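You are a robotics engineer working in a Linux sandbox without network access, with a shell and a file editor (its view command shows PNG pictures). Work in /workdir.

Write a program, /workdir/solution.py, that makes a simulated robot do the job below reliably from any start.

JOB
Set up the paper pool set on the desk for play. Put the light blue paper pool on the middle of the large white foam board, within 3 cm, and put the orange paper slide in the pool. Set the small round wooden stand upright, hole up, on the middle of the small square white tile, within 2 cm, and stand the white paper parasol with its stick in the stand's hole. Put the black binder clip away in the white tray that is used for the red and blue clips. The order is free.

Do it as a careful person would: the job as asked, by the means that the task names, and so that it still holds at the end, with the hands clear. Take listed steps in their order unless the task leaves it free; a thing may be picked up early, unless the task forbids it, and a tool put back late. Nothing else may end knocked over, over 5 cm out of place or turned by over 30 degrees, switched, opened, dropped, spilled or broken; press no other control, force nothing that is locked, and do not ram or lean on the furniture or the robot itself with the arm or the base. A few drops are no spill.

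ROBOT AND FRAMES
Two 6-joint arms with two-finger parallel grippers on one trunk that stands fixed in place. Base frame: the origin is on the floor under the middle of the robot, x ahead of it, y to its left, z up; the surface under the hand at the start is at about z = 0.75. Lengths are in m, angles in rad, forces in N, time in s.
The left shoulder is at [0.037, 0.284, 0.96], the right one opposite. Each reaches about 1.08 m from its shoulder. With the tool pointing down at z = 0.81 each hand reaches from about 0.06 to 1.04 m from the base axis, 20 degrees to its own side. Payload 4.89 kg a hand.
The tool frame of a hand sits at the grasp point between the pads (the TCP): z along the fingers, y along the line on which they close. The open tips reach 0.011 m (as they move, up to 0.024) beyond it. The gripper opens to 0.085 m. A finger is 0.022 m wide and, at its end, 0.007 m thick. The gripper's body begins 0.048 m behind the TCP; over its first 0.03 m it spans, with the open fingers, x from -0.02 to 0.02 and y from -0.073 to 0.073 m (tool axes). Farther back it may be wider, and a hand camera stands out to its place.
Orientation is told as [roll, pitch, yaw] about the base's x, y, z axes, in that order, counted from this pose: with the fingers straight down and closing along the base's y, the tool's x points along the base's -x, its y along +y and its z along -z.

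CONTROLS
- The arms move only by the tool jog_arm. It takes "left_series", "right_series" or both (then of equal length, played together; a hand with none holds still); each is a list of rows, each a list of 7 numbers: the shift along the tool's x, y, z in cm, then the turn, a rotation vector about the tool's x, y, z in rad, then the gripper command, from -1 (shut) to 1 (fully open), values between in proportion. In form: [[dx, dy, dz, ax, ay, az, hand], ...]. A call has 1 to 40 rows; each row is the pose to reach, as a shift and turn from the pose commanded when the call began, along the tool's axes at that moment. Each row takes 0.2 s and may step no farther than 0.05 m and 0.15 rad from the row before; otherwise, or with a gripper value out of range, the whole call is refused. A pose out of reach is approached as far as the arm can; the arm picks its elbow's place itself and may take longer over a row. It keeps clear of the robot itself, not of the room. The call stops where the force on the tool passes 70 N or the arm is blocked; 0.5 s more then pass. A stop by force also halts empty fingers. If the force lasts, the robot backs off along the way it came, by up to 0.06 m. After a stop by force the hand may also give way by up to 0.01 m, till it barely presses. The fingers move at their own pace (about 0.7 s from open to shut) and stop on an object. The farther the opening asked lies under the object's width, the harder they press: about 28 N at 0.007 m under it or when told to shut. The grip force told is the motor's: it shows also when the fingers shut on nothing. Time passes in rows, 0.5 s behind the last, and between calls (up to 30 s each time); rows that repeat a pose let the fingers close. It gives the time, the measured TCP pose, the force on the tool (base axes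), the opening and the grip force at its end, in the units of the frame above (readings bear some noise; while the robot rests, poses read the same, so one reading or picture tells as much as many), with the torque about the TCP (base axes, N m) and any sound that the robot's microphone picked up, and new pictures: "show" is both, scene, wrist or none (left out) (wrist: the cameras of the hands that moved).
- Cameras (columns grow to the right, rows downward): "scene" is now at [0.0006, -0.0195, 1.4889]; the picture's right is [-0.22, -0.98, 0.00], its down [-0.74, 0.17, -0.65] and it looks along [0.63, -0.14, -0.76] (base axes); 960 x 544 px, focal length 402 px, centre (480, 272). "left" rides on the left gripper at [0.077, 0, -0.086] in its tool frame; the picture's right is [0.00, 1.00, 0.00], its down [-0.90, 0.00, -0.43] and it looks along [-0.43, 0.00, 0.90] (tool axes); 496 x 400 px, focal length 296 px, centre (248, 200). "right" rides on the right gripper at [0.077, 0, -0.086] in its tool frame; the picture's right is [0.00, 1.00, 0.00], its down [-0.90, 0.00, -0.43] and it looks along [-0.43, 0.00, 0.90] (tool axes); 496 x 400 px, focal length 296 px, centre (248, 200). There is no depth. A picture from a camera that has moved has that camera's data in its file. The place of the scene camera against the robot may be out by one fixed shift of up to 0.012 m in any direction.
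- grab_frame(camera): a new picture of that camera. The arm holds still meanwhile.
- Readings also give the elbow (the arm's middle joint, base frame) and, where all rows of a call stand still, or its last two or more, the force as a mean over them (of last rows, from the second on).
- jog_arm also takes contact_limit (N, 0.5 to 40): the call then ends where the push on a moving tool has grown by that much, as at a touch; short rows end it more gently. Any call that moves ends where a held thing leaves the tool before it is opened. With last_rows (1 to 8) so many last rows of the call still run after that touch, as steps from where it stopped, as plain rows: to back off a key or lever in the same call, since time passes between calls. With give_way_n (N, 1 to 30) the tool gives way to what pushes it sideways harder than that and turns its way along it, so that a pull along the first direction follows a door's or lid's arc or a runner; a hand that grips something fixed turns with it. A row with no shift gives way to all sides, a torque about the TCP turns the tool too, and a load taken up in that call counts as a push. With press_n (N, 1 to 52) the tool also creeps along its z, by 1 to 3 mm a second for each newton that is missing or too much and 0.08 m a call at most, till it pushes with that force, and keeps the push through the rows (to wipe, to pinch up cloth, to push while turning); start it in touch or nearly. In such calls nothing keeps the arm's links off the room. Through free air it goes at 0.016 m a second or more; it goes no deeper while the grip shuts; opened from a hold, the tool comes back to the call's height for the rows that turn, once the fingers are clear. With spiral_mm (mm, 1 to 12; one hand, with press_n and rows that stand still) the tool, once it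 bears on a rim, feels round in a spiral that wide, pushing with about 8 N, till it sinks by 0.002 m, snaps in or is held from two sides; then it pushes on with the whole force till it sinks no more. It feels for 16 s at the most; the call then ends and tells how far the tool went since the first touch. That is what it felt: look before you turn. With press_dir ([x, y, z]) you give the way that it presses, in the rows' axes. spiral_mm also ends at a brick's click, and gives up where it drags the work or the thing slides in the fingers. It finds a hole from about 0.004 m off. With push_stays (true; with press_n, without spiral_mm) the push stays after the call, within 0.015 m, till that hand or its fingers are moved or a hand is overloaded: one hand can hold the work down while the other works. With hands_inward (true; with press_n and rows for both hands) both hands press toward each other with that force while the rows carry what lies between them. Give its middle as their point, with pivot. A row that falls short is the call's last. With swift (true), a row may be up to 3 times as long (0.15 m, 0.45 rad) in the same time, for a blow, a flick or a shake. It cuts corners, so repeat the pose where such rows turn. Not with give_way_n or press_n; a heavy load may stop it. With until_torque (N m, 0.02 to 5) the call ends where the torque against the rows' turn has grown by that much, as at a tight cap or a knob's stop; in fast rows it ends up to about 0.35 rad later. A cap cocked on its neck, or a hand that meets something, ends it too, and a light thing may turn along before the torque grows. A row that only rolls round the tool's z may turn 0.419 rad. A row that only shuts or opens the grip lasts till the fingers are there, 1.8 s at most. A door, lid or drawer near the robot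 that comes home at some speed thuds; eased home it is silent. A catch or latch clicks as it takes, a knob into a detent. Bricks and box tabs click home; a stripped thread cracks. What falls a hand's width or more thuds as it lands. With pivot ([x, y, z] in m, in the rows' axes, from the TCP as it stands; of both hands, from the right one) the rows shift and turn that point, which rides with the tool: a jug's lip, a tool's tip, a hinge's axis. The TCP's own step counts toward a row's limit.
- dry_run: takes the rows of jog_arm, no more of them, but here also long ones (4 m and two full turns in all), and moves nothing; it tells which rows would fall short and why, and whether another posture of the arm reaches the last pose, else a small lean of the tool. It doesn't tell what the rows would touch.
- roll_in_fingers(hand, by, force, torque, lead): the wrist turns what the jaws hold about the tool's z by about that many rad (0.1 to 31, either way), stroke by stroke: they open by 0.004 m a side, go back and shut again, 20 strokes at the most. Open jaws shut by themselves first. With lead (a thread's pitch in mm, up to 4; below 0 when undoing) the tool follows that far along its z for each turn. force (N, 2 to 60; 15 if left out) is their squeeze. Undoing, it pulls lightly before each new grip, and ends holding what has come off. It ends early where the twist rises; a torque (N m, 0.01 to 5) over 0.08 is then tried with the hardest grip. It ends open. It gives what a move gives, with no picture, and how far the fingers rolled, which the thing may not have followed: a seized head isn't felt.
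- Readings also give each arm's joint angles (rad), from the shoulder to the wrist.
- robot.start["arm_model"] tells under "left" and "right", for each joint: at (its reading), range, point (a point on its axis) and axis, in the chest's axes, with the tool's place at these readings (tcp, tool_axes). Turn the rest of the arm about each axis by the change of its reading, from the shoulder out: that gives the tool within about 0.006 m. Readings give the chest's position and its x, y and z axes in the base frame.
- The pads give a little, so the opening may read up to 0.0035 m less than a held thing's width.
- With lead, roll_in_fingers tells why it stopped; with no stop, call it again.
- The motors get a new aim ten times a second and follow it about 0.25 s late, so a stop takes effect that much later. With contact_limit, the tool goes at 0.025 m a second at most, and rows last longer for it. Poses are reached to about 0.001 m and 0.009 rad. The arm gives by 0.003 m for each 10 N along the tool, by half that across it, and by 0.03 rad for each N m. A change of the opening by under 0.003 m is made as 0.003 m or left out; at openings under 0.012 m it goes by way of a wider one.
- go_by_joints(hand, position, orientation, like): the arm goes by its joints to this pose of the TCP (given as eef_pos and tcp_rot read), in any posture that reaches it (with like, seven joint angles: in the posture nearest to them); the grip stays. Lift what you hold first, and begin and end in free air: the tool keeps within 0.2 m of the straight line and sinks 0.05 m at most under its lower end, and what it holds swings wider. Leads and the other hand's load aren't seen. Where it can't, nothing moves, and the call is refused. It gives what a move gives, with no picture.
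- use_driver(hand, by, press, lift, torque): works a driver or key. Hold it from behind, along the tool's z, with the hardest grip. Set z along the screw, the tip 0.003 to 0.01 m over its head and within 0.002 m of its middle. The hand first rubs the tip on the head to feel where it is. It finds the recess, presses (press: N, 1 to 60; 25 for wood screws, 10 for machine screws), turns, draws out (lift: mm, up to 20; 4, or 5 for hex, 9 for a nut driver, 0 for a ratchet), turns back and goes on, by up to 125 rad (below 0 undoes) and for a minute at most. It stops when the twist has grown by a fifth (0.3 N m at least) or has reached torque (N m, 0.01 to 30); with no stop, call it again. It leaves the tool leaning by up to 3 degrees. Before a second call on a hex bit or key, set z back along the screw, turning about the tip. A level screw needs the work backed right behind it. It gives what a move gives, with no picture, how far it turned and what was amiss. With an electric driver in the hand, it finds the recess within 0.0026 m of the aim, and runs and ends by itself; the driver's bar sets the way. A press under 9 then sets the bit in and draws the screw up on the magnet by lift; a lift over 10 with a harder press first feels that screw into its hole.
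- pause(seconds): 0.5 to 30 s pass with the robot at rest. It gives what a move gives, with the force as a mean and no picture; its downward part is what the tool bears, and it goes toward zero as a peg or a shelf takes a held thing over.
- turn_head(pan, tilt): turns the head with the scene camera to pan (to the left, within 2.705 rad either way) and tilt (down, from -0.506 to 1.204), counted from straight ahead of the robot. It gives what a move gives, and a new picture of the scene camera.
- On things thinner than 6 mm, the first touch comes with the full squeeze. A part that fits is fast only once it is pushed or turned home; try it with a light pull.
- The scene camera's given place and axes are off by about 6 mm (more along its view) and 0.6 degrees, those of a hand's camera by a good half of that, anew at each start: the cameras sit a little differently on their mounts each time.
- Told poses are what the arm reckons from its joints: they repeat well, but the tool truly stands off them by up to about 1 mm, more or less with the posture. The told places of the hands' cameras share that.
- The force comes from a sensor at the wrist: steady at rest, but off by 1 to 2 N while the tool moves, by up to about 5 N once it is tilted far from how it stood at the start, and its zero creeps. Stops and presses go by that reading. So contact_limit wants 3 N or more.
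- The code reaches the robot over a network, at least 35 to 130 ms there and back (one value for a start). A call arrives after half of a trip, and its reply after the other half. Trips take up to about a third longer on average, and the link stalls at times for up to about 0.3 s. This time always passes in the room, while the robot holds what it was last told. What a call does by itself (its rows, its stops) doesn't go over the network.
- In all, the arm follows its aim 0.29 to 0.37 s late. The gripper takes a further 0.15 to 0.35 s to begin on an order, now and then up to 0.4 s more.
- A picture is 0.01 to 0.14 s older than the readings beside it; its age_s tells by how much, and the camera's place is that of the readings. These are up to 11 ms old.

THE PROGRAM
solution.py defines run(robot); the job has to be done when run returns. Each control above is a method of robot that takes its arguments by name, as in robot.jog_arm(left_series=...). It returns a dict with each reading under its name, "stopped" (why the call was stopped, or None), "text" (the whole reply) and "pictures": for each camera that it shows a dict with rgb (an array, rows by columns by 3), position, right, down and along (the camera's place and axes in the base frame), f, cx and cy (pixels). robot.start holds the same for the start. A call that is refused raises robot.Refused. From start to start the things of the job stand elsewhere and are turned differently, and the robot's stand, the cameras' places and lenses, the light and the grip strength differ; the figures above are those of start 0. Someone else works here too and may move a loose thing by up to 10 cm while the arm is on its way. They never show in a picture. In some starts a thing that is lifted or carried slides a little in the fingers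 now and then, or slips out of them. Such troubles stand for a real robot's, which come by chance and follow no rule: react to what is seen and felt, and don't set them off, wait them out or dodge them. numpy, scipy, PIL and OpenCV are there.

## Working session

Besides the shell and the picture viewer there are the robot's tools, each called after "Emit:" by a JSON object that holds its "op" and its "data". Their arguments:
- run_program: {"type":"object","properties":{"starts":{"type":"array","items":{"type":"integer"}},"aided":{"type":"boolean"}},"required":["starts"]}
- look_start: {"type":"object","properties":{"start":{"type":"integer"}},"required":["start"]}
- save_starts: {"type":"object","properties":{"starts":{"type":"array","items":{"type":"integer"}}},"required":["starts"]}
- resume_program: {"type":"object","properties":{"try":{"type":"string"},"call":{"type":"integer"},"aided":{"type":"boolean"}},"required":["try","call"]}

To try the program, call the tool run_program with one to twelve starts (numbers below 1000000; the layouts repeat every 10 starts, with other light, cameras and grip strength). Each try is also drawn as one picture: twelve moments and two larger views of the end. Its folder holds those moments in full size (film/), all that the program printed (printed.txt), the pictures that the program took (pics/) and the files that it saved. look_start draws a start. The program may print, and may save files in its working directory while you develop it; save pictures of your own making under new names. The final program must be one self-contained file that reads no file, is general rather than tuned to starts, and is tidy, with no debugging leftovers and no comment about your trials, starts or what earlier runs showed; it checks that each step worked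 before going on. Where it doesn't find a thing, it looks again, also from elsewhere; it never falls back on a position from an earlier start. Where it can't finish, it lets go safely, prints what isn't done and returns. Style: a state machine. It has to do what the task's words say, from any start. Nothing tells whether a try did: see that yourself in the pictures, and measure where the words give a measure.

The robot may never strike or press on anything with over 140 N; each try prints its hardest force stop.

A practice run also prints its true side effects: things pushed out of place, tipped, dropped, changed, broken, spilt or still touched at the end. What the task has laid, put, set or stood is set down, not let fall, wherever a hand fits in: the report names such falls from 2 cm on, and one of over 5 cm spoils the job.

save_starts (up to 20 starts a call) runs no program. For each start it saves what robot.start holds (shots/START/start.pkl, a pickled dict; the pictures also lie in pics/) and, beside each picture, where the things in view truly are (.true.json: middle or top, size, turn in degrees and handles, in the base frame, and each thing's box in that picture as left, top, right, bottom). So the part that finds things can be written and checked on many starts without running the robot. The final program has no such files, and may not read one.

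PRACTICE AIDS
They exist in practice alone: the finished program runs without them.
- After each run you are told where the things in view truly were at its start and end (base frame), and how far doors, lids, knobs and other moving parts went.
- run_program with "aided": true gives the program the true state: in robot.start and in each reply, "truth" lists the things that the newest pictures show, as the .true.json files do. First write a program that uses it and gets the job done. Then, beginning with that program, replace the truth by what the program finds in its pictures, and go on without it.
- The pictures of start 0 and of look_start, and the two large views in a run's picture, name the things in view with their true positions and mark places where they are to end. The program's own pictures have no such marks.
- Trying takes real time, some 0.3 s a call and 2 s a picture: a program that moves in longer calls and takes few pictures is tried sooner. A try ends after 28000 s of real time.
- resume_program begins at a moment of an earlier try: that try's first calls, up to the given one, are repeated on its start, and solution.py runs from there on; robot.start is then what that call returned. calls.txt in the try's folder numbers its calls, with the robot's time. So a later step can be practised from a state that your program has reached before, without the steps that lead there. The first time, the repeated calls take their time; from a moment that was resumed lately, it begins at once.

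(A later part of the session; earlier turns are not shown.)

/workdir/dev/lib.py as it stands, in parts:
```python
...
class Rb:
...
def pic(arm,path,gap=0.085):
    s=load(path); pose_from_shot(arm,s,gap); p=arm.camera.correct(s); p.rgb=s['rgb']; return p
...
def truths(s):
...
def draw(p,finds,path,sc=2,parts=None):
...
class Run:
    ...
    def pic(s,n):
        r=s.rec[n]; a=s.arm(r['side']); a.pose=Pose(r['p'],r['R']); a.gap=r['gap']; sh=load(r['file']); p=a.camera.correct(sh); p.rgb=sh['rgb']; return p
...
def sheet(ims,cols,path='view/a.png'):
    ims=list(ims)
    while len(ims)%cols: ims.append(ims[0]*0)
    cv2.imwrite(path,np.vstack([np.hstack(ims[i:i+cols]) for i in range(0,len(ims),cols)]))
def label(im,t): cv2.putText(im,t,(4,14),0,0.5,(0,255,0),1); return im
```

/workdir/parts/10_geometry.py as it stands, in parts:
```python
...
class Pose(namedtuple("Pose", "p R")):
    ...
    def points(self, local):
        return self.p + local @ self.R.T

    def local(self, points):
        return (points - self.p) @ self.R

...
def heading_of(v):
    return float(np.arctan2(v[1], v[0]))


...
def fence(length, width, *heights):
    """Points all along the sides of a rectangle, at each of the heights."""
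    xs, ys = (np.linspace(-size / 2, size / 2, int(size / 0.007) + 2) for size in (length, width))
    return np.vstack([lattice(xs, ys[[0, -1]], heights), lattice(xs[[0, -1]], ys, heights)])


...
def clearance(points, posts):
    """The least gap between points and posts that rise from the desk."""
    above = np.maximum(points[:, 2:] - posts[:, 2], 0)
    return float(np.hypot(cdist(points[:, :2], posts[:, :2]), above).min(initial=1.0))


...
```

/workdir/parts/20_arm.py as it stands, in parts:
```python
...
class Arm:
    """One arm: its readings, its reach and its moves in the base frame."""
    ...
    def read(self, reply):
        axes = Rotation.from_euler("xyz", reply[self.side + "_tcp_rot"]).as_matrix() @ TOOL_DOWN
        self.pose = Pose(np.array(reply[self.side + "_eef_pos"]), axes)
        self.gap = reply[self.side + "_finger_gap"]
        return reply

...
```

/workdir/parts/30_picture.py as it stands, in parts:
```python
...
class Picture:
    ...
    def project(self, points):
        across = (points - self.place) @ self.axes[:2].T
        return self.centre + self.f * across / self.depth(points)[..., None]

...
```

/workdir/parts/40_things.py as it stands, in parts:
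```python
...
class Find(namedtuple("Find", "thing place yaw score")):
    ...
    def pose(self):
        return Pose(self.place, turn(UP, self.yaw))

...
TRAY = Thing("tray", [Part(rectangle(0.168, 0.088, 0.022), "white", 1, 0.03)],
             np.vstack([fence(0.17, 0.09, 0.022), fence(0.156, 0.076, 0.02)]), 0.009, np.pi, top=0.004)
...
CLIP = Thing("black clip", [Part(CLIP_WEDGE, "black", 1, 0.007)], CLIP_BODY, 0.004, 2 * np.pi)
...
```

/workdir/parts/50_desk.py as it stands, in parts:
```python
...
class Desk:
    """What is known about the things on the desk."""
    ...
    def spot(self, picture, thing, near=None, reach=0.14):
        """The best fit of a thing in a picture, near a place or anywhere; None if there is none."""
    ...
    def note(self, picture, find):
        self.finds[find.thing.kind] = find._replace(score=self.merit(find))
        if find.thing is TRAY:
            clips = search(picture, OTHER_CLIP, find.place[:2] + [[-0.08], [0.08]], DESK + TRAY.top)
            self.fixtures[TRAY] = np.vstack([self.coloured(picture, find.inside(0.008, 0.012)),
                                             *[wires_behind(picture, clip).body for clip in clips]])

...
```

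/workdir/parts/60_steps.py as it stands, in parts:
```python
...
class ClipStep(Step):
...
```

```bash
cd /workdir && sed -n 330,828p solution.py
```

```text
    def wood_colour(self, raw):
        spots = lattice(np.linspace(0.45, 0.95, 50), np.linspace(-0.5, 0.4, 90), [DESK])
        pixels = self.project(spots)[:, None]
        samples = np.hstack([self.sample(channel, pixels) for channel in raw])
        samples = samples[~np.isnan(samples[:, 0])]
        samples = samples[samples[:, 0] > np.percentile(samples[:, 0], 80) - 0.7]
        typical = np.percentile(samples[:, 1], 30)
        return np.median(samples[np.abs(samples[:, 1] - typical) < 0.1], axis=0)

    def depth(self, points):
        return np.maximum((points - self.place) @ self.axes[2], 0.01)

    def project(self, points):
        across = (points - self.place) @ self.axes[:2].T
        return self.centre + self.f * across / self.depth(points)[..., None]

    def hide(self, corners):
        """Leave out what lies behind this convex body."""
        hull = cv2.convexHull(self.project(corners).round().astype(np.int32))
        cv2.fillConvexPoly(self.hidden, hull, 1)
        self.cues.clear()

    def cue(self, name):
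        if name not in self.cues:
            values = self.CUES[name](*self.channels)
            self.cues[name] = np.where(self.hidden, np.nan, values).astype(np.float32)
        return self.cues[name]

    @staticmethod
    def sample(image, pixels):
        """Values at a table of pixels; NaN where nothing is seen."""
        pixels = np.clip(pixels, -9, 9999).astype(np.float32)
        return np.vstack([cv2.remap(image, pixels[k:k + 30000], None, cv2.INTER_LINEAR,
                                    borderMode=cv2.BORDER_CONSTANT, borderValue=np.nan)
                          for k in range(0, len(pixels), 30000)])

    def values(self, name, points):
        """A cue where these points appear; NaN for those out of sight."""
        return self.sample(self.cue(name), self.project(points)[None])[0]


class HandCamera:
    """A hand's camera, its place corrected by where it sees its own open fingers."""

    def __init__(self, arm):
        self.arm = arm
        first = Picture(arm.robot.start["pictures"][arm.side])
        self.wood = first.wood
        self.shift = self.shift_from_fingers(first)

    def shift_from_fingers(self, picture):
        half = self.arm.gap / 2
        edges = np.array([[(0.0105, half + 0.002, 0.01), (0.0105, half + 0.006, 0.01)],
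                          [(0.007, half, 0.01), (-0.007, half, 0.01)],
                          [(-0.0105, half, 0.004), (-0.0105, half, -0.02)]])
        edges = np.vstack([edges, edges[:, ::-1] * [1, -1, 1]])
        spots = edges[:, :1] + np.linspace(0, 1, 8)[:, None] * (edges[:, 1:] - edges[:, :1])
        dark = np.minimum(-picture.channels[0], 1.0)

        def score(shifts, gap):
            pixels = picture.project(self.arm.pose.points(spots - shifts[:, None, None]))
            along = pixels[:, :, -1:] - pixels[:, :, :1]
            inward = gap * along[..., ::-1] * [1, -1] / np.linalg.norm(along, axis=-1, keepdims=True)
            inner, outer = (picture.sample(dark, (pixels + s * inward).reshape(len(shifts), -1, 2))
                            for s in (1, -1))
            return np.nan_to_num(np.tanh(inner - outer)).mean(1)

        trials = lattice(*[np.arange(-0.014, 0.0141, 0.001)] * 3)
        shift, fit = climb(lambda s: score(s, 1.2), trials[np.argmax(score(trials, 2.5))], [0.0005] * 3)
        return shift if fit > 0.25 else np.zeros(3)

    def correct(self, shot):
        arm = self.arm
        picture = Picture(shot, self.wood)
        picture.place += arm.pose.R @ self.shift
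        half, tip = arm.gap / 2, tip_reach(arm.gap)
        pad = lattice([-0.012, 0.012], [half - 0.001, half + 0.009], [tip - 0.001, tip - 0.042])
        back = lattice([-0.015, 0.015], [half + 0.002, half + 0.017], [tip - 0.018, tip - 0.045])
        link = np.vstack([lattice([-0.014, 0.016], [half + 0.002, half + 0.028], [tip - 0.041]),
                          lattice([-0.014, 0.016], [0.012, 0.075], [-0.06])])
        for body in (pad, back, link):
            for side in (1, -1):
                picture.hide(arm.pose.points(body * [1, side, 1]))
        return picture

    def take(self):
        return self.correct(self.arm.robot.grab_frame(camera=self.arm.side)["pictures"][self.arm.side])


# ---------------------------------------------------------------- things

Part = namedtuple("Part", "corners cue weight half")
"""A convex piece of a thing: its corners, its cue, its say in a match, its half thickness."""


class Thing:
    """A thing's look (parts, main one first) and its body (points on its surface).

    grain is the step of a search for it, period the turn that leaves it looking
    the same, and top the height at which other things rest on or in it.
    """

    def __init__(self, name, parts, body, grain, period, top=None):
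        self.name, self.parts, self.body = name, parts, body
        self.grain, self.period, self.top = grain, period, top
        self.radius = np.linalg.norm(body[:, :2], axis=1).max()
        self.half = np.abs(parts[0].corners[:, :2]).max(0)
        self.kind, self.postures, self.righting = self, [self], SAME

    def may_fall(self, rest, parts, righting):
        """Add the posture in which the thing may come to rest after a fall.

        righting is the change of pose with which it is to be put down again.
        """
        fallen = Thing(self.name, posed(parts, rest), rest.points(self.body), self.grain, 2 * np.pi)
        fallen.kind, fallen.righting = self, righting
        self.postures.append(fallen)


class Find(namedtuple("Find", "thing place yaw score")):
    """Where a thing was seen, and how well it matched."""

    @property
    def pose(self):
        return Pose(self.place, turn(UP, self.yaw))

    @property
    def body(self):
        return self.pose.points(self.thing.body)

    def covers(self, points, margin=0.0):
        return bool((np.abs(self.pose.local(points)[..., :2]) < self.thing.half + margin).all())

    def inside(self, margin, z):
        """Points spread over the footprint, at a height above its bottom."""
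        xs, ys = (np.arange(margin - half, half - margin, 0.003) for half in self.thing.half)
        return self.pose.points(lattice(xs, ys, [z]))


def posed(parts, pose):
    return [part._replace(corners=pose.points(part.corners)) for part in parts]


STAND_HEIGHT, HOLE_DEPTH = 0.026, 0.022
STAND_TOP = Part(rings((0.015, STAND_HEIGHT), (0.015, STAND_HEIGHT - 0.004)), "beech", 0.5, 0.005)
STAND_FOOT = Part(rings((0.021, 0.0), (0.021, 0.004)), "beech", 0.5, 0.005)
HOLE = Part(rings((0.004, STAND_HEIGHT)), "dark", 0.45, 0.003)

CLIP_WEDGE = mirrored([(-0.0095, 0.016, 0.001), (-0.0095, 0.016, 0.014), (0.0095, 0.016, 0.0075)])
WIRE_LOOP = rings((0.0065, 0.001), (0.0045, 0.001)) - 0.0195 * X
UPPER_WIRE = rings((0.006, 0.022), count=8) - 0.0125 * X
CLIP_BODY = np.vstack([fence(0.019, 0.032, 0.0, 0.014), WIRE_LOOP[:16:2], UPPER_WIRE])

CANOPY = Part(np.vstack([rings((0.036, 0.084)), 0.105 * UP]), "canopy", 0.45, 0.008)
FINIAL = Part(rings((0.0025, 0.105), (0.0025, 0.114), count=8), "lilac", 0.2, 0.002)
SLEEVE = Part(rings((0.0028, 0.0), (0.0028, 0.008), count=8), "lilac", 0.2, 0.002)
STICK = Part(rings((0.002, 0.01), (0.002, 0.05), count=8), "beech", 0.15, 0.0018)
STICK_END = Part(rings((0.002, 0.009), (0.002, 0.022)), "beech", 0.15, 0.0018)
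LYING = Pose(np.array([-0.08, 0.0, 0.0025]), turn(Y, np.radians(66.7)))
"""The foot and the axes of the parasol as it lies on its rim."""

BOARD = Thing("foam board", [Part(rectangle(0.24, 0.17, 0.005), "pale", 1, 0.05)],
              fence(0.24, 0.17, 0.005), 0.012, np.pi, top=0.005)
TILE = Thing("tile", [Part(rectangle(0.07, 0.07, 0.006), "white", 1, 0.02)],
             fence(0.07, 0.07, 0.006), 0.006, np.pi / 2, top=0.006)
TRAY = Thing("tray", [Part(rectangle(0.168, 0.088, 0.022), "white", 1, 0.03)],
             np.vstack([fence(0.17, 0.09, 0.022), fence(0.156, 0.076, 0.02)]), 0.009, np.pi, top=0.004)
POOL = Thing("pool", [Part(rectangle(0.166, 0.139, 0.034), "cyan", 1, 0.04)],
             fence(0.166, 0.139, 0.0, 0.034), 0.012, np.pi, top=0.001)
SLIDE = Thing("slide",
              [Part(mirrored([(-0.062, 0.019, 0.007), (-0.062, 0.0145, 0.0), (0.04, 0.018, 0.026),
                              (0.05, 0.0135, 0.021), (0.062, 0.014, 0.007), (0.055, 0.014, 0.0)]),
                    "orange", 1, 0.012)],
              fence(0.124, 0.036, 0.0, 0.024), 0.007, 2 * np.pi)
CLIP = Thing("black clip", [Part(CLIP_WEDGE, "black", 1, 0.007)], CLIP_BODY, 0.004, 2 * np.pi)
OTHER_CLIP = Thing("coloured clip", [Part(CLIP_WEDGE, "coloured", 1, 0.007)], CLIP_BODY, 0.004, 2 * np.pi)
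STAND = Thing("stand", [Part(rings((0.021, 0.001), (0.015, STAND_HEIGHT)), "beech", 0.55, 0.012), HOLE],
              rings((0.021, 0.0), (0.015, STAND_HEIGHT), (0.005, STAND_HEIGHT)), 0.004, 0)
PARASOL = Thing("parasol", posed([CANOPY, FINIAL, SLEEVE, STICK], LYING),
                LYING.points(np.vstack([rings((0.037, 0.084), (0.02, 0.095), count=24),
                                        lattice([0], [0], np.linspace(0, 0.114, 16))])), 0.006, 2 * np.pi)

ON_END = Pose(np.array([0.0, 0.0075, 0.016]), turn(X, np.pi / 2))
CLIP.may_fall(ON_END, CLIP.parts, SAME)

ON_SIDE = Pose(np.array([-0.012, 0.0, 0.019]), turn(Y, np.radians(114)))
ON_EDGE = Pose(0.008 * UP, turn(Y, np.radians(22)))     # let go so, the stand settles upright
STAND.may_fall(ON_SIDE, [STAND.parts[0], STAND_FOOT, STAND_TOP], ON_EDGE @ ON_SIDE.inverse())

ON_CANOPY = Pose(np.array([-0.06, 0.0, 0.0864]), turn(Y, np.radians(138)))
UPTURNED = ON_CANOPY @ LYING.inverse()
PARASOL.may_fall(UPTURNED, posed([CANOPY, SLEEVE, STICK], LYING), UPTURNED.inverse())

STANDING_PARASOL = rings((0.05, 0.094), (0.03, 0.104), (0.012, 0.119), count=24)

THINGS = (BOARD, TRAY, POOL, TILE, SLIDE, CLIP, STAND, PARASOL)


# ---------------------------------------------------------------- fitting things to pictures

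SIDES = np.array([level(heading)[:2] for heading in around(36)])
PROBES = (np.arange(36) + 0.5) / 36


def outline(pixels):
    """Evenly spread points and outward normals on the convex hull of each set of pixels."""
    corners = np.take_along_axis(pixels, (pixels @ SIDES.T).argmax(1)[..., None], 1)
    edges = np.roll(corners, -1, 1) - corners
    lengths = np.linalg.norm(edges, axis=2) + 1e-6
    ends = np.cumsum(lengths, 1)
    walked = PROBES * ends[:, -1:]
    index = (ends[:, None] < walked[..., None]).sum(2)
    rows = np.arange(len(pixels))[:, None]
    along = edges[rows, index] / lengths[rows, index, None]
    past = walked - (ends - lengths)[rows, index]
    return corners[rows, index] + past[..., None] * along, along[..., ::-1] * [1, -1]


def contrast(picture, part, poses, spread):
    """How a part at poses (x, y, z, yaw) stands out along its outline: -1 to 1, NaN if unseen."""
    spin = Rotation.from_rotvec(poses[:, 3:] * UP).as_matrix()
    points = poses[:, None, :3] + part.corners @ spin.transpose(0, 2, 1)
    edge, normal = outline(picture.project(points))
    scale = picture.f / picture.depth(points.mean(1))[:, None, None]
    outward = np.maximum(spread * scale, 1.5)
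    inward = np.minimum(outward, part.half * scale)
    cue = picture.cue(part.cue)
    inner, outer = picture.sample(cue, edge - inward * normal), picture.sample(cue, edge + outward * normal)
    if part.half >= 0.02:       # a broad part may be shaded within, so its very edge counts too
        inner = np.maximum(inner, picture.sample(cue, edge - 1.5 * normal))
    return np.tanh(1.6 * (inner - outer))


def match(picture, parts, poses, spread, needed=0.7):
    """How well parts match at poses, up to 1; less than the needed share in view scores less."""
    total = np.zeros(len(poses))
    for part in parts:
        values = contrast(picture, part, poses, spread)
        seen = np.maximum((~np.isnan(values)).sum(1), needed * len(PROBES))
        total += part.weight * np.nansum(values, 1) / seen
    return total / sum(part.weight for part in parts)


def judge(picture, thing, pose, needed):
    """The match of a thing at one pose, lessened where a stretch of its outline is missing."""
    spread = min(0.6 * thing.grain, 0.005)
    score = match(picture, thing.parts, pose[None], spread, needed)[0]
    values = np.nan_to_num(contrast(picture, thing.parts[0], pose[None], spread)[0], nan=score)
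    weakest = np.mean([np.roll(values, k) for k in range(7)], axis=0).min()
    return 0.7 * score + 0.3 * min(weakest, score)


def refine(picture, thing, place, yaw, reach, swing, needed=0.7):
    """The best fit of a thing within a reach and a swing of a pose."""
    grain = min(thing.grain / 2, 0.004)
    tick = min(grain / thing.radius, 0.1) if thing.period else 0.0
    shifts = np.arange(-reach, reach + 1e-6, max(grain, reach / 4))
    turns = np.arange(-swing, swing, 1.3 * tick) if tick else [0.0]
    poses = np.r_[place, yaw] + lattice(shifts, shifts, [0.0], turns)
    scores = match(picture, thing.parts, poses, 1.4 * max(grain, reach / 4), needed)
    starts = [poses[np.argmax(scores)]]
    if swing > np.pi / 2:
        opposite = np.cos(poses[:, 3] - starts[0][3]) < 0
        starts.append(poses[np.argmax(np.where(opposite, scores, -1))])

    def score(trials):
        return sum(match(picture, thing.parts, trials, spread, needed) for spread in (0.0012, 1.2 * grain))

    fits = [climb(score, start, [grain / 2, grain / 2, 0, tick / 2]) for start in starts]
    pose, _ = max(fits, key=lambda fit: fit[1])
    return Find(thing, pose[:3], pose[3], judge(picture, thing, pose, needed))


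def search(picture, thing, area, z):
    """The best few fits of a thing within an area, at the height of a surface."""
    main = thing.parts[0]
    spots = lattice(*[np.arange(low, high, thing.grain) for low, high in area.T], [z])
    middle = main.corners.mean(0)
    core = rings((1.2 * main.half, middle[2]), count=8)
    cover = np.nan_to_num(picture.sample(picture.cue(main.cue), picture.project(spots[:, None] + core)))
    cover = np.minimum(cover, 1).mean(1)
    size = np.linalg.norm(main.corners[:, :2], axis=1).max()
    yaws = np.arange(0, thing.period, 1.6 * thing.grain / size) if thing.period else np.zeros(1)
    order = np.argsort(-cover)[:20000 // len(yaws)]
    spots = spots[order[cover[order] > 0.3]]
    if not len(spots):
        return []
    poses = np.c_[np.repeat(spots, len(yaws), 0), np.tile(yaws, len(spots))]
    scores = np.hstack([match(picture, [main], poses[k:k + 4000], thing.grain)
                        for k in range(0, len(poses), 4000)])
    finds = []
    while len(finds) < 4 and scores.max() > max(0.25, *[0.7 * find.score for find in finds], 0):
        best = poses[np.argmax(scores)]
        swing = np.pi if thing.period > np.pi else 0.2
        finds.append(refine(picture, thing, best[:3], best[3], thing.grain, swing))
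        scores[np.linalg.norm(poses[:, :2] - best[:2], axis=1) < 0.02] = 0
    return finds


def wires_behind(picture, find):
    """A clip looks much the same both ways round; the loop of its wire tells which is right."""
    both = [find, find._replace(yaw=find.yaw + np.pi)]
    best = max(both, key=lambda way: np.nansum(picture.values("wire", way.pose.points(WIRE_LOOP))))
    return refine(picture, find.thing, best.place, best.yaw, 0.004, 0.1)


def sight(picture, parts, origin, reach):
    """How far parts appear shifted across the line of sight: the two axes, the shift, the match."""
    ray = unit(origin + parts[0].corners.mean(0) - picture.place)
    side = unit(np.cross(ray, UP))
    axes = np.array([side, np.cross(side, ray)])

    def score(shifts, spread=0.001):
        return match(picture, parts, np.c_[origin + shifts @ axes, np.zeros(len(shifts))], spread)

    trials = lattice(*[np.arange(-reach, reach, 0.001)] * 2)
    shift, _ = climb(score, trials[np.argmax(score(trials, 0.002))], [0.0005] * 2)
    return axes, shift, score(shift[None], 0.0025)[0]


# ---------------------------------------------------------------- the desk

LIKELY, SURE = 0.35, 0.5


class Desk:
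    """What is known about the things on the desk."""

    def __init__(self):
        self.finds = {}         # the last sighting of each thing
        self.fixtures = {}      # further points to keep clear of
        self.handled = set()    # the things that fingers have been at, which may have fallen over

    def floor(self, thing, place):
        """The height of the surface on which a thing would rest there."""
        if thing in (BOARD, TILE, TRAY):
            return DESK
        return max([DESK] + [find.place[2] + base.top for base, find in self.finds.items()
                             if base.top and base is not thing and find.covers(place)])

    def posts(self, without):
        """Points on all that a hand has to keep clear of."""
        bodies = [find.body for thing, find in self.finds.items() if thing is not without]
        return np.vstack([np.empty((0, 3)), *bodies, *self.fixtures.values()])

    @staticmethod
    def coloured(picture, points):
        return points[picture.values("coloured", points) > 0.5]

    def plausible(self, picture, find):
        """The tray holds coloured clips, the black clip is none, the tile is no part of a larger thing."""
        if find.thing is TRAY:
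            return len(self.coloured(picture, find.inside(0.008, 0.012))) > 15
        if find.thing.kind is CLIP:
            middle = find.inside(0.003, 0.01)
            beside = picture.values("black", find.pose.points(fence(0.042, 0.054, 0.007)))
            return (len(self.coloured(picture, middle)) < 0.3 * len(middle)
                    and (find.place[2] > DESK or (beside < 0.6).mean() > 0.85))
        if find.thing is TILE:
            return not any(base.covers(find.place) for base in self.finds.values()
                           if base.thing in (BOARD, TRAY))
        return True

    def spot(self, picture, thing, near=None, reach=0.14):
        """The best fit of a thing in a picture, near a place or anywhere; None if there is none."""
        area = DESK_AREA if near is None else near[:2] + [[-reach], [reach]]
        z = DESK if near is None else self.floor(thing, near)
        finds = []
        for posture in thing.postures if thing in self.handled else [thing]:
            for find in search(picture, posture, area, z):
                rise = self.floor(thing, find.place) - z
                if abs(rise) > 0.001:
                    find = refine(picture, posture, find.place + rise * UP, find.yaw, 0.006, 0.1)
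                if find.score > LIKELY and self.plausible(picture, find):
                    finds.append(wires_behind(picture, find) if posture is CLIP else find)
        return max(finds, key=lambda find: find.score, default=None)

    def merit(self, find):
        """A match counts as much as a better one that was made in the same place."""
        known = self.finds.get(find.thing.kind)
        same = known and known.thing is find.thing and apart(known.place, find.place) < 0.012
        return max(find.score, known.score) if same else find.score

    def note(self, picture, find):
        self.finds[find.thing.kind] = find._replace(score=self.merit(find))
        if find.thing is TRAY:
            clips = search(picture, OTHER_CLIP, find.place[:2] + [[-0.08], [0.08]], DESK + TRAY.top)
            self.fixtures[TRAY] = np.vstack([self.coloured(picture, find.inside(0.008, 0.012)),
                                             *[wires_behind(picture, clip).body for clip in clips]])

    def note_parasol(self, standing):
        """Once it stands, the parasol is only something to keep clear of."""
        self.fixtures.pop(PARASOL, None)
        if standing:
            self.finds.pop(PARASOL, None)
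            self.fixtures[PARASOL] = self.finds[STAND].place + STANDING_PARASOL

    def free_spots(self, find):
        """Bare places for a thing in the middle part of the desk, the nearest first."""
        thing = find.thing.kind
        spots = lattice(np.arange(0.5, 0.8, 0.04), np.arange(-0.28, 0.29, 0.04), [DESK])
        posts = self.posts(without=thing)
        free = [spot for spot in spots if self.floor(thing, spot) == DESK
                and clearance(spot[None], posts) > thing.radius + 0.02]
        return sorted(free, key=lambda spot: apart(spot, spots.mean(0)) + 0.5 * apart(spot, find.place))


# ---------------------------------------------------------------- the steps of the job

Grip = namedtuple("Grip", "pose effort")
"""A tool pose in a thing's own frame, and how much less it is liked than the best."""


def pinches(point, closing, down, width, leans, effort=0.0):
    """Grips with the finger tips at a point, leaning in the plane of the pads."""
    grips = []
    for lean in leans:
        z = turn(closing, lean) @ down
        tips = point - 0.011 * abs(np.sin(lean)) * down
        for y in (closing, -closing):
            axes = np.column_stack([np.cross(y, z), y, z])
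            grips.append(Grip(Pose(tips - tip_reach(width) * z, axes), effort + 2 * abs(lean)))
    return grips


def pinches_all_round(height, width, leans):
    return [grip for heading in around(16)[:8]
            for grip in pinches(height * UP, level(heading), -UP, width, leans)]


class Step:
    """Putting one thing on or into its base."""

    words = thing = base = None
    opening = None      # of the jaws before and after the grip
    held = None         # the least and the most that the jaws are open while they hold the thing
    tolerance = None    # how far the thing may end from the middle of the base
    likeness = 0.25     # how well the thing must match while the hand goes down to it
    press = 0.001       # how far the hand may go on below where the thing should land
    proofs = 1          # how many views must show the thing in place

    def grips(self, posture):
        raise NotImplementedError

    def goals(self, desk):
        """The poses in which the thing may end: on the middle of the base and in line with it."""
        base = desk.finds[self.base]
        return [Pose(base.place + self.base.top * UP, turn(UP, base.yaw + yaw)) for yaw in around(2)]

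    def allows(self, desk, arm, put):
        """Whether an arm can finish the step with its tool at this pose."""
        return True

    def in_place(self, find, base):
        return apart(find.place, base.place) < self.tolerance

    def is_done(self, desk, picture):
        base = desk.finds[self.base]
        find = desk.spot(picture, self.thing, base.place, self.base.radius)
        if not find or desk.merit(find) < SURE:
            return False
        desk.note(picture, find)
        return find.thing is self.thing and self.in_place(find, base)


class PoolStep(Step):
    words, thing, base = "put the pool on the middle of the board", POOL, BOARD
    opening, held, tolerance, likeness = 0.03, (0.0005, 0.008), 0.02, 0.6

    def grips(self, posture):
        """By the middle of a wall, rather a long one."""
        for outward, distance, effort in ((Y, 0.067, 0), (-Y, 0.067, 0), (X, 0.081, 1), (-X, 0.081, 1)):
            down = -unit(UP + 0.05 * outward)
            yield from pinches(distance * outward + 0.015 * UP, np.cross(down, np.cross(outward, UP)),
                               down, 0.0, (0, 0.2, -0.2, 0.4, -0.4), effort)


class SlideStep(Step):
    words, thing, base = "put the slide in the pool", SLIDE, POOL
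    opening, held, press = 0.02, (0.0005, 0.008), -0.001

    def grips(self, posture):
        """By one of the side rails, which flare outward from the sloping bed."""
        bed = turn(Y, np.radians(-10.3))
        for side in (1, -1):
            rail = bed @ turn(X, -side * np.radians(28))
            root = np.array([0.009, side * 0.0132, 0.0134])
            yield from pinches(root + 0.001 * rail[:, 2], rail[:, 1], -rail[:, 2], 0.0, (0, 0.2, -0.2))

    def goals(self, desk):
        """Along the pool, a little aside to leave room for the leaning hand."""
        return [goal.shifted(aside * goal.R[:, 1])
                for goal in super().goals(desk) for aside in (0.016, -0.016)]

    def in_place(self, find, base):
        return base.covers(find.body, 0.002)


class ClipStep(Step):
```

```bash
cd /workdir && sed -n 1003,1369p solution.py
```

```text
class Insertion:
    """One arm holds the parasol over the hole; the other's camera guides it from two sides."""

    def __init__(self, plan, stand):
        self.holder, self.watcher, self.stand = plan.arm, plan.arm.partner, stand
        self.parasol = plan.hold.inverse() @ LYING      # its foot and axes, in the tool frame
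        self.mouth = stand + STAND_HEIGHT * UP
        self.headings = watching_headings(self.watcher, stand, plan.put)
        self.heading = None

    def look_from(self, heading):
        view = hole_view(self.stand, heading)
        if self.heading is None:
            self.watcher.travel(view.backed(0.04))
            self.watcher.move(view)
        elif heading != self.heading:
            arc = [hole_view(self.stand, between) for between in np.linspace(self.heading, heading, 6)]
            self.watcher.move(*arc, step=0.04)
        self.heading = heading
        return self.watcher.camera.take()

    def stand_shift(self, picture):
        axes, shift, fit = sight(picture, [STAND_TOP, HOLE], self.stand, 0.009)
        if fit < 0.25:
            raise Trouble("the stand is no longer where it was seen")
        return shift @ axes

    def offset(self, pictures, parts, reach):
        """How far parts of the parasol are from where they are believed to be, told against the stand."""
        parasol = self.holder.pose @ self.parasol
        parts = posed(parts, Pose(np.zeros(3), parasol.R))
        rows, shifts = [], []
        for picture, bias in pictures:
            axes, shift, fit = sight(picture, parts, parasol.p + bias, reach)
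            if fit < 0.2:
                raise Trouble("the parasol is not seen in the fingers")
            rows.append(axes * [[1.0], [0.3]])
            shifts.append(shift * [1.0, 0.3])
        return np.linalg.lstsq(np.vstack(rows), np.hstack(shifts), rcond=None)[0]

    def measure(self):
        """Find how the parasol sits in the fingers; returns how far its foot was out."""
        self.headings.sort(key=lambda heading: heading != self.heading)
        pictures = [self.look_from(heading) for heading in self.headings]
        pictures = [(picture, self.stand_shift(picture)) for picture in pictures]
        believed = self.holder.pose @ self.parasol
        foot = self.offset(pictures, [SLEEVE, STICK_END], 0.014)
        top = self.offset(pictures, [CANOPY, FINIAL], 0.022)
        tilt = Rotation.from_rotvec(np.cross(believed.R[:, 2], top - foot) / 0.1).as_matrix()
        hand = self.holder.pose
        self.parasol = Pose(hand.local(believed.p + foot), hand.R.T @ tilt @ believed.R)
        return np.linalg.norm(foot[:2])

    def above_hole(self, height):
        """The tool pose that has the parasol's foot at a height over the mouth.

        The parasol is set as upright as the wrist's room above the desk allows.
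        """
        hand = self.holder.pose
        lean = np.cross(hand.R @ self.parasol.R[:, 2], UP)
        angle = np.linalg.norm(lean)
        for left in (0.0, 0.04, 0.08):
            axes = turn(lean, angle - left) @ hand.R if angle > max(left, 0.04) else hand.R
            pose = Pose(self.mouth + height * UP - axes @ self.parasol.p, axes)
            if self.holder.reaches(pose.shifted(-(height + HOLE_DEPTH) * UP)):
                return pose
        raise Trouble("the parasol sits too far askew in the fingers")

    def align(self, height):
        for _ in range(4):
            goal = self.above_hole(height)
            if np.linalg.norm((self.holder.pose @ self.parasol).p - self.mouth - height * UP) < 0.0006:
                break
            self.holder.move(goal, step=0.01)

    def run(self):
        self.measure()
        for _ in range(5):
            self.align(0.005)
            if self.measure() > 0.003:
                continue
            self.align(0.002)
            left = self.holder.feel(self.holder.pose.shifted(-HOLE_DEPTH * UP), step=0.0025)
            self.stand_shift(self.watcher.camera.take())
            if left < 0.008:
                return
            self.holder.move(self.holder.pose.shifted((HOLE_DEPTH - left + 0.004) * UP), step=0.008)
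        raise Trouble("the stick did not go into the hole")


# ---------------------------------------------------------------- the state machine

class State(Enum):
    SURVEY = auto()
    NEXT_STEP = auto()
    INSPECT = auto()
    PICK = auto()
    CARRY = auto()
    SET_DOWN = auto()
    INSERT = auto()
    RELEASE = auto()
    RECOVER = auto()
    FINISH = auto()
    END = auto()


class Job:
    """Each state is a method of the same name that returns the next state."""

    OVERVIEW = [(0.52, -0.25), (0.8, -0.22), (0.8, 0.15), (0.52, 0.15)]
    MORE_VIEWS = [(0.66, -0.05), (0.45, -0.05), (0.9, -0.03), (0.66, -0.42),
                  (0.45, -0.45), (0.88, -0.35), (0.66, 0.33), (0.88, 0.28)]
    ASIDES = (0.0, 0.9, -0.9)       # glare or a shadow may spoil the view from one side
    MAX_ROUNDS, TRIES_A_ROUND = 4, 2

    def __init__(self, robot):
        self.robot = robot
        left, right = self.arms = Arm(robot, "left"), Arm(robot, "right")
        left.partner, right.partner = right, left
        self.arm = None             # the arm that is out over the desk
        self.desk = Desk()
        self.round = 0
        self.queue = []             # the steps still to inspect in this round
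        self.settled = False        # whether this round has found everything in order so far
        self.done = set()
        self.tries = Counter()
        self.step = None
        self.plan = None            # set while the fingers are at a thing
        self.origin = None          # the tool pose at which the held thing was taken

    def run(self):
        state = State.SURVEY
        while state is not State.END:
            try:
                state = getattr(self, state.name.lower())()
            except (Trouble, self.robot.Refused) as trouble:
                print(f"{state.name}: {trouble}")
                state = {State.RECOVER: State.FINISH, State.FINISH: State.END}.get(state, State.RECOVER)
        for step in STEPS:
            print("done:" if step in self.done else "NOT done:", step.words)

    # ------------------------------------------------------------ looking

    def use(self, arm):
        """Make room for an arm by parking the other one."""
        if arm is not self.arm:
            arm.partner.park()
            self.arm = arm
        return arm

    def look_at(self, place, distance, lean=0.0, aside=0.0):
        """A picture of a place, by the arm that is out if it reaches it well."""
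        views = []
        for arm in self.arms:
            heading = heading_of(place - arm.shoulder) + aside
            for more in (0.0, 0.15, 0.3, 0.45, 0.6):
                pose = viewpoint(place, heading, distance + 0.1 * max(0, more - 0.2), lean + more)
                if arm.reaches(pose, spare=0.05):
                    views.append((more + 0.3 * arm.stretch(pose) + 0.25 * (arm is not self.arm), arm, pose))
        if not views:
            raise Trouble("a place is out of the cameras' reach")
        _, arm, pose = min(views, key=lambda view: view[0])
        self.use(arm).jaws_aim = FULL_GAP
        arm.travel(pose)
        return arm.camera.take()

    def overview(self, spot):
        return self.look_at(np.array([*spot, DESK]), 0.36)

    def guesses(self, thing):
        """Places where a thing may be: the last known one, then what a search of the desk shows."""
        spots = self.OVERVIEW + self.MORE_VIEWS
        if thing in self.desk.finds:
            last = self.desk.finds[thing].place
            spots = sorted(spots, key=lambda spot: apart(spot, last))
            yield last
        for spot in spots:
            find = self.desk.spot(self.overview(spot), thing)
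            if find:
                yield find.place

    def locate(self, thing, first_view, lean=0.0):
        """Find a thing and have it in the middle of a close picture, which is returned."""
        distance = max(0.25 + 0.07 * lean, 0.14 + 1.5 * thing.radius)
        for place in self.guesses(thing):
            for earlier_views, aside in enumerate(np.roll(self.ASIDES, -first_view)):
                picture = self.look_at(place, distance, max(lean, abs(aside) / 6), aside)
                find = self.desk.spot(picture, thing, place)
                if find and apart(find.place, place) < 0.06 and self.desk.merit(find) > SURE:
                    self.desk.note(picture, find)
                    return picture
                if find:
                    place = find.place
                elif earlier_views:
                    break
        self.desk.finds.pop(thing, None)
        raise Trouble(f"the {thing.name} was not found")

    def seen_done(self, step):
        """Whether enough views of the step's base show its thing in place."""
        lean = 0.45 if step.base in (TILE, STAND) else 0.0
        proofs = 0
        for view in range(len(self.ASIDES)):
            proofs += step.is_done(self.desk, self.locate(step.base, view, lean))
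            if proofs == step.proofs or not (proofs or step.thing in self.desk.handled):
                break
        if step.thing is PARASOL:
            self.desk.note_parasol(standing=proofs == step.proofs)
        return proofs == step.proofs

    def still_there(self, needed):
        """Fit the step's thing anew from where the hand is; it must be where it was."""
        was = self.desk.finds[self.step.thing]
        find = refine(self.arm.camera.take(), was.thing, was.place, was.yaw, 0.006, 0.12, needed)
        if find.score < self.step.likeness:
            raise Trouble(f"the {was.thing.name} is no longer where it was seen")
        return find

    def base_is_there(self):
        """Whether the step's base still shows where it was seen, as far as the load lets it be seen."""
        base = self.desk.finds[self.step.base]
        picture = self.arm.camera.take()
        picture.hide(self.arm.pose.points(self.plan.load))
        values = picture.values(base.thing.parts[0].cue, base.inside(0.008, base.thing.top))
        return (values < 0.3).sum() < 0.4 * (~np.isnan(values)).sum() + 20

    # ------------------------------------------------------------ holding

    def holds(self):
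        low, high = self.step.held
        return low < self.arm.gap < high

    def carry_to(self, pose):
        """Take the held thing to just above where the tool has this pose."""
        points = np.vstack([hand_body(self.arm.gap), self.plan.load])
        stops = carry_stops(self.arm, points, pose, self.desk.posts(without=self.step.thing))
        self.arm.move(stops[0], step=0.015)
        self.arm.move(*stops[1:], step=0.025)
        if not self.holds():
            raise Trouble(f"the {self.step.thing.name} has left the fingers")

    def lower(self):
        """Bring what is still held straight down, till it touches or is as low as it was taken."""
        if self.origin and self.holds():
            self.arm.feel(self.arm.pose.shifted((self.origin.p[2] - self.arm.pose.p[2]) * UP))

    # ------------------------------------------------------------ states

    def survey(self):
        """Get a first idea of where everything is."""
        for spot in self.OVERVIEW:
            picture = self.overview(spot)
            for thing in THINGS:
                find, known = self.desk.spot(picture, thing), self.desk.finds.get(thing)
                if find and (not known or find.score > known.score):
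                    self.desk.note(picture, find)
        return State.NEXT_STEP

    def next_step(self):
        """Go round the steps until a whole round finds nothing to do; each waits for its groundwork."""
        if not self.queue:
            if self.settled or self.round == self.MAX_ROUNDS:
                return State.FINISH
            self.round += 1
            self.queue, self.settled = list(STEPS), True
        self.step = self.queue.pop(0)
        return State.INSPECT if self.done.issuperset(groundwork(self.step)) else State.NEXT_STEP

    def inspect(self):
        """See whether the step is done; if not, try it, or leave it to the next round."""
        step = self.step
        self.done.discard(step)
        if self.seen_done(step):
            self.done.add(step)
            return State.NEXT_STEP
        self.settled = False
        covered = step.thing is STAND and PARASOL in self.desk.fixtures
        if covered or self.tries[step] >= self.TRIES_A_ROUND * self.round:
            return State.NEXT_STEP
        self.tries[step] += 1
        self.queue.insert(0, step)
        return State.PICK

    def pick(self):
        """Go down to the thing in stages, with a look at each, and grip it."""
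        thing = self.step.thing
        self.locate(thing, first_view=self.tries[self.step] - 1)
        plan = Planner(self.step, self.desk, self.arm).plan()
        arm = self.use(plan.arm)
        arm.jaws_aim = self.step.opening
        arm.travel((self.desk.finds[thing].pose @ plan.grip).backed(HOVER))
        aimed = self.desk.finds[thing] = self.still_there(needed=0.5)
        grasp = aimed.pose @ plan.grip
        self.plan = plan
        self.desk.handled.add(thing)
        for pose in (grasp.backed(0.03), grasp):
            if arm.feel(pose) > 0.004:
                raise Trouble(f"the fingers met something on the way to the {thing.name}")
            seen = self.still_there(needed=0.15)
        if apart(seen.place, aimed.place) > max(0.006, 0.15 * thing.radius):
            raise Trouble(f"the {thing.name} has shifted under the fingers")
        arm.jaws(0.0)
        if not self.holds():
            raise Trouble(f"the jaws did not take the {thing.name}")
        self.origin = arm.pose
        return State.CARRY

    def carry(self):
        self.carry_to(self.plan.put)
        if self.plan.relay:
            return State.SET_DOWN
        if self.step.thing is PARASOL:
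            return State.INSERT
        if not self.base_is_there():
            raise Trouble(f"the {self.step.base.name} is no longer where it was seen")
        return State.SET_DOWN

    def set_down(self):
        if self.arm.feel(self.plan.put.shifted(-self.step.press * UP)) > 0.014:
            raise Trouble(f"the {self.step.thing.name} met something above its place")
        return State.RELEASE

    def insert(self):
        Insertion(self.plan, self.desk.finds[STAND].place).run()
        return State.RELEASE

    def release(self):
        """Open the jaws and draw them back along the fingers, though never downward."""
        arm, thing = self.arm, self.step.thing
        left = arm.pose @ self.plan.hold.inverse()
        place = np.r_[left.p[:2], self.desk.floor(thing, left.p)]
        self.desk.finds[thing] = Find(thing, place, heading_of(left.R[:, 0]), self.desk.finds[thing].score)
        self.plan = self.origin = None
        arm.jaws(self.step.opening)
        back = -arm.pose.R[:, 2]
        arm.move(arm.pose.shifted(0.075 * unit(back * [1, 1, 0]) if back[2] < 0.5 else 0.04 * back))
        arm.partner.park()
        return State.NEXT_STEP

    def recover(self):
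        """Put back what is still held, and have the step's groundwork looked at again."""
        self.settled = False
        if self.queue[:1] == [self.step]:
            self.queue[:0] = groundwork(self.step)
        if not self.plan:
            return State.NEXT_STEP
        self.arm.partner.park()
        if self.origin and self.holds():
            try:
                self.carry_to(self.origin)
            except Trouble as trouble:
                print(f"RECOVER: {trouble}")
        self.lower()
        return State.RELEASE

    def finish(self):
        """Let go safely of anything still held, and take both hands away."""
        if self.plan:
            self.lower()
            self.release()
        for arm in self.arms:
            arm.park()
        return State.END


def run(robot):
    Job(robot).run()
```

```bash
cd /workdir && cat > dev/spot5907.py <<'EOF'
exec(open('dev/lib.py').read())
s=5907
d0=f'runs/016_start{s}'
rb=Rb(s); arms={k:Arm(rb,k) for k in('left','right')}
T=truths(s%10)
ims=[]
for n in ('092_right','094_right','118_right','121_right','123_right','145_right'):
    side=n.split('_')[1]
    p=pic(arms[side],f'{d0}/pics/{n}')
    d=Desk(); find=d.spot(p,TRAY,T[TRAY].place)
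    if not find:
        ims.append(label(cv2.resize(p.rgb[:,:,::-1].copy(),None,fx=2,fy=2)[0:600,200:800].copy(),n)); print(n,'no tray'); continue
    d.note(p,find)
    goals=ClipStep().goals(d)
    posts=np.vstack([find.body,d.fixtures[TRAY]])
    needs=np.vstack([CLIP.body, fence(0.022, 0.058, 0.003)])
    print(n,'tray err',find.place[:2]-T[TRAY].place[:2],round(find.score,2),[(np.round(find.pose.local(g.p)[:2]*1000).tolist(),round(float(np.degrees(heading_of(find.pose.R.T@g.R[:,0])))),round(1000*clearance(g.points(needs),posts),1)) for g in goals])
    im=draw(p,[find],None,2)
    for q in (p.project(d.fixtures[TRAY])+.5)*2: cv2.circle(im,tuple(int(v) for v in q),1,(0,255,255),-1)
    for q in (p.project(goals[0].points(needs))+.5)*2: cv2.circle(im,tuple(int(v) for v in q),2,(255,0,255),-1)
    ims.append(label(im[0:600,200:800].copy(),n))
sheet(ims,3)
EOF
python dev/spot5907.py; sed -n 90,125p runs/016_start5907/calls.txt | cut -c1-200
```

```text
092_right tray err [-0.0005  0.0005] 0.94 [([-18.0, -4.0], 151, 3.6), ([-9.0, -4.0], 14, 3.2), ([-21.0, -4.0], 151, 3.2), ([57.0, -0.0], 180, 3.1), ([-6.0, -4.0], 14, 3.0), ([-18.0, 4.0], -166, 2.9)]
094_right no tray
118_right tray err [0.    0.001] 0.94 [([-9.0, -4.0], 14, 3.9), ([-18.0, 0.0], 180, 3.9), ([-6.0, 4.0], -29, 3.7), ([-18.0, -4.0], 151, 3.6), ([-15.0, -0.0], -166, 3.6), ([-18.0, 0.0], 151, 3.5)]
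121_right tray err [0.    0.001] 0.9 [([-18.0, 4.0], 180, 3.9), ([-18.0, 4.0], -166, 3.8), ([-15.0, -0.0], -151, 3.8), ([-12.0, -4.0], 29, 3.8), ([-18.0, -0.0], 180, 3.7), ([-9.0, -4.0], 14, 3.7)]
123_right tray err [-0.001   0.0015] 0.99 [([-6.0, 4.0], -29, 3.7), ([-15.0, 4.0], -166, 3.5), ([-18.0, -4.0], 151, 3.4), ([-15.0, -0.0], -166, 3.4), ([-9.0, -4.0], 14, 3.3), ([-15.0, 4.0], -151, 3.0)]
145_right tray err [0.    0.001] 0.94 [([-21.0, -4.0], 151, 3.4), ([-12.0, -4.0], 14, 3.4), ([-9.0, -4.0], 14, 3.2), ([-6.0, -4.0], 14, 3.2), ([57.0, -0.0], 180, 3.1), ([-18.0, 4.0], -166, 3.1)]
90 187.5 s jog_arm
91 188.4 s jog_arm
92 190.3 s jog_arm
93 193.5 s jog_arm
94 193.5 s grab_frame
95 197.2 s jog_arm
96 197.2 s grab_frame
97 202.8 s jog_arm
98 202.9 s grab_frame
99 207.9 s jog_arm
100 208.0 s grab_frame
101 212.7 s jog_arm
102 212.7 s grab_frame
103 215.3 s jog_arm
104 215.3 s grab_frame
105 217.9 s jog_arm
106 217.9 s grab_frame
107 219.9 s jog_arm
108 220.8 s jog_arm
109 223.0 s jog_arm
110 229.9 s jog_arm
111 230.0 s grab_frame
112 232.6 s jog_arm
113 233.9 s jog_arm
114 234.9 s jog_arm
115 236.8 s jog_arm
116 241.8 s jog_arm
117 241.8 s grab_frame
118 245.2 s jog_arm
119 245.2 s grab_frame
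120 248.2 s jog_arm
121 248.2 s grab_frame
122 250.3 s jog_arm
123 250.4 s grab_frame
124 252.9 s jog_arm
125 253.0 s grab_frame
```

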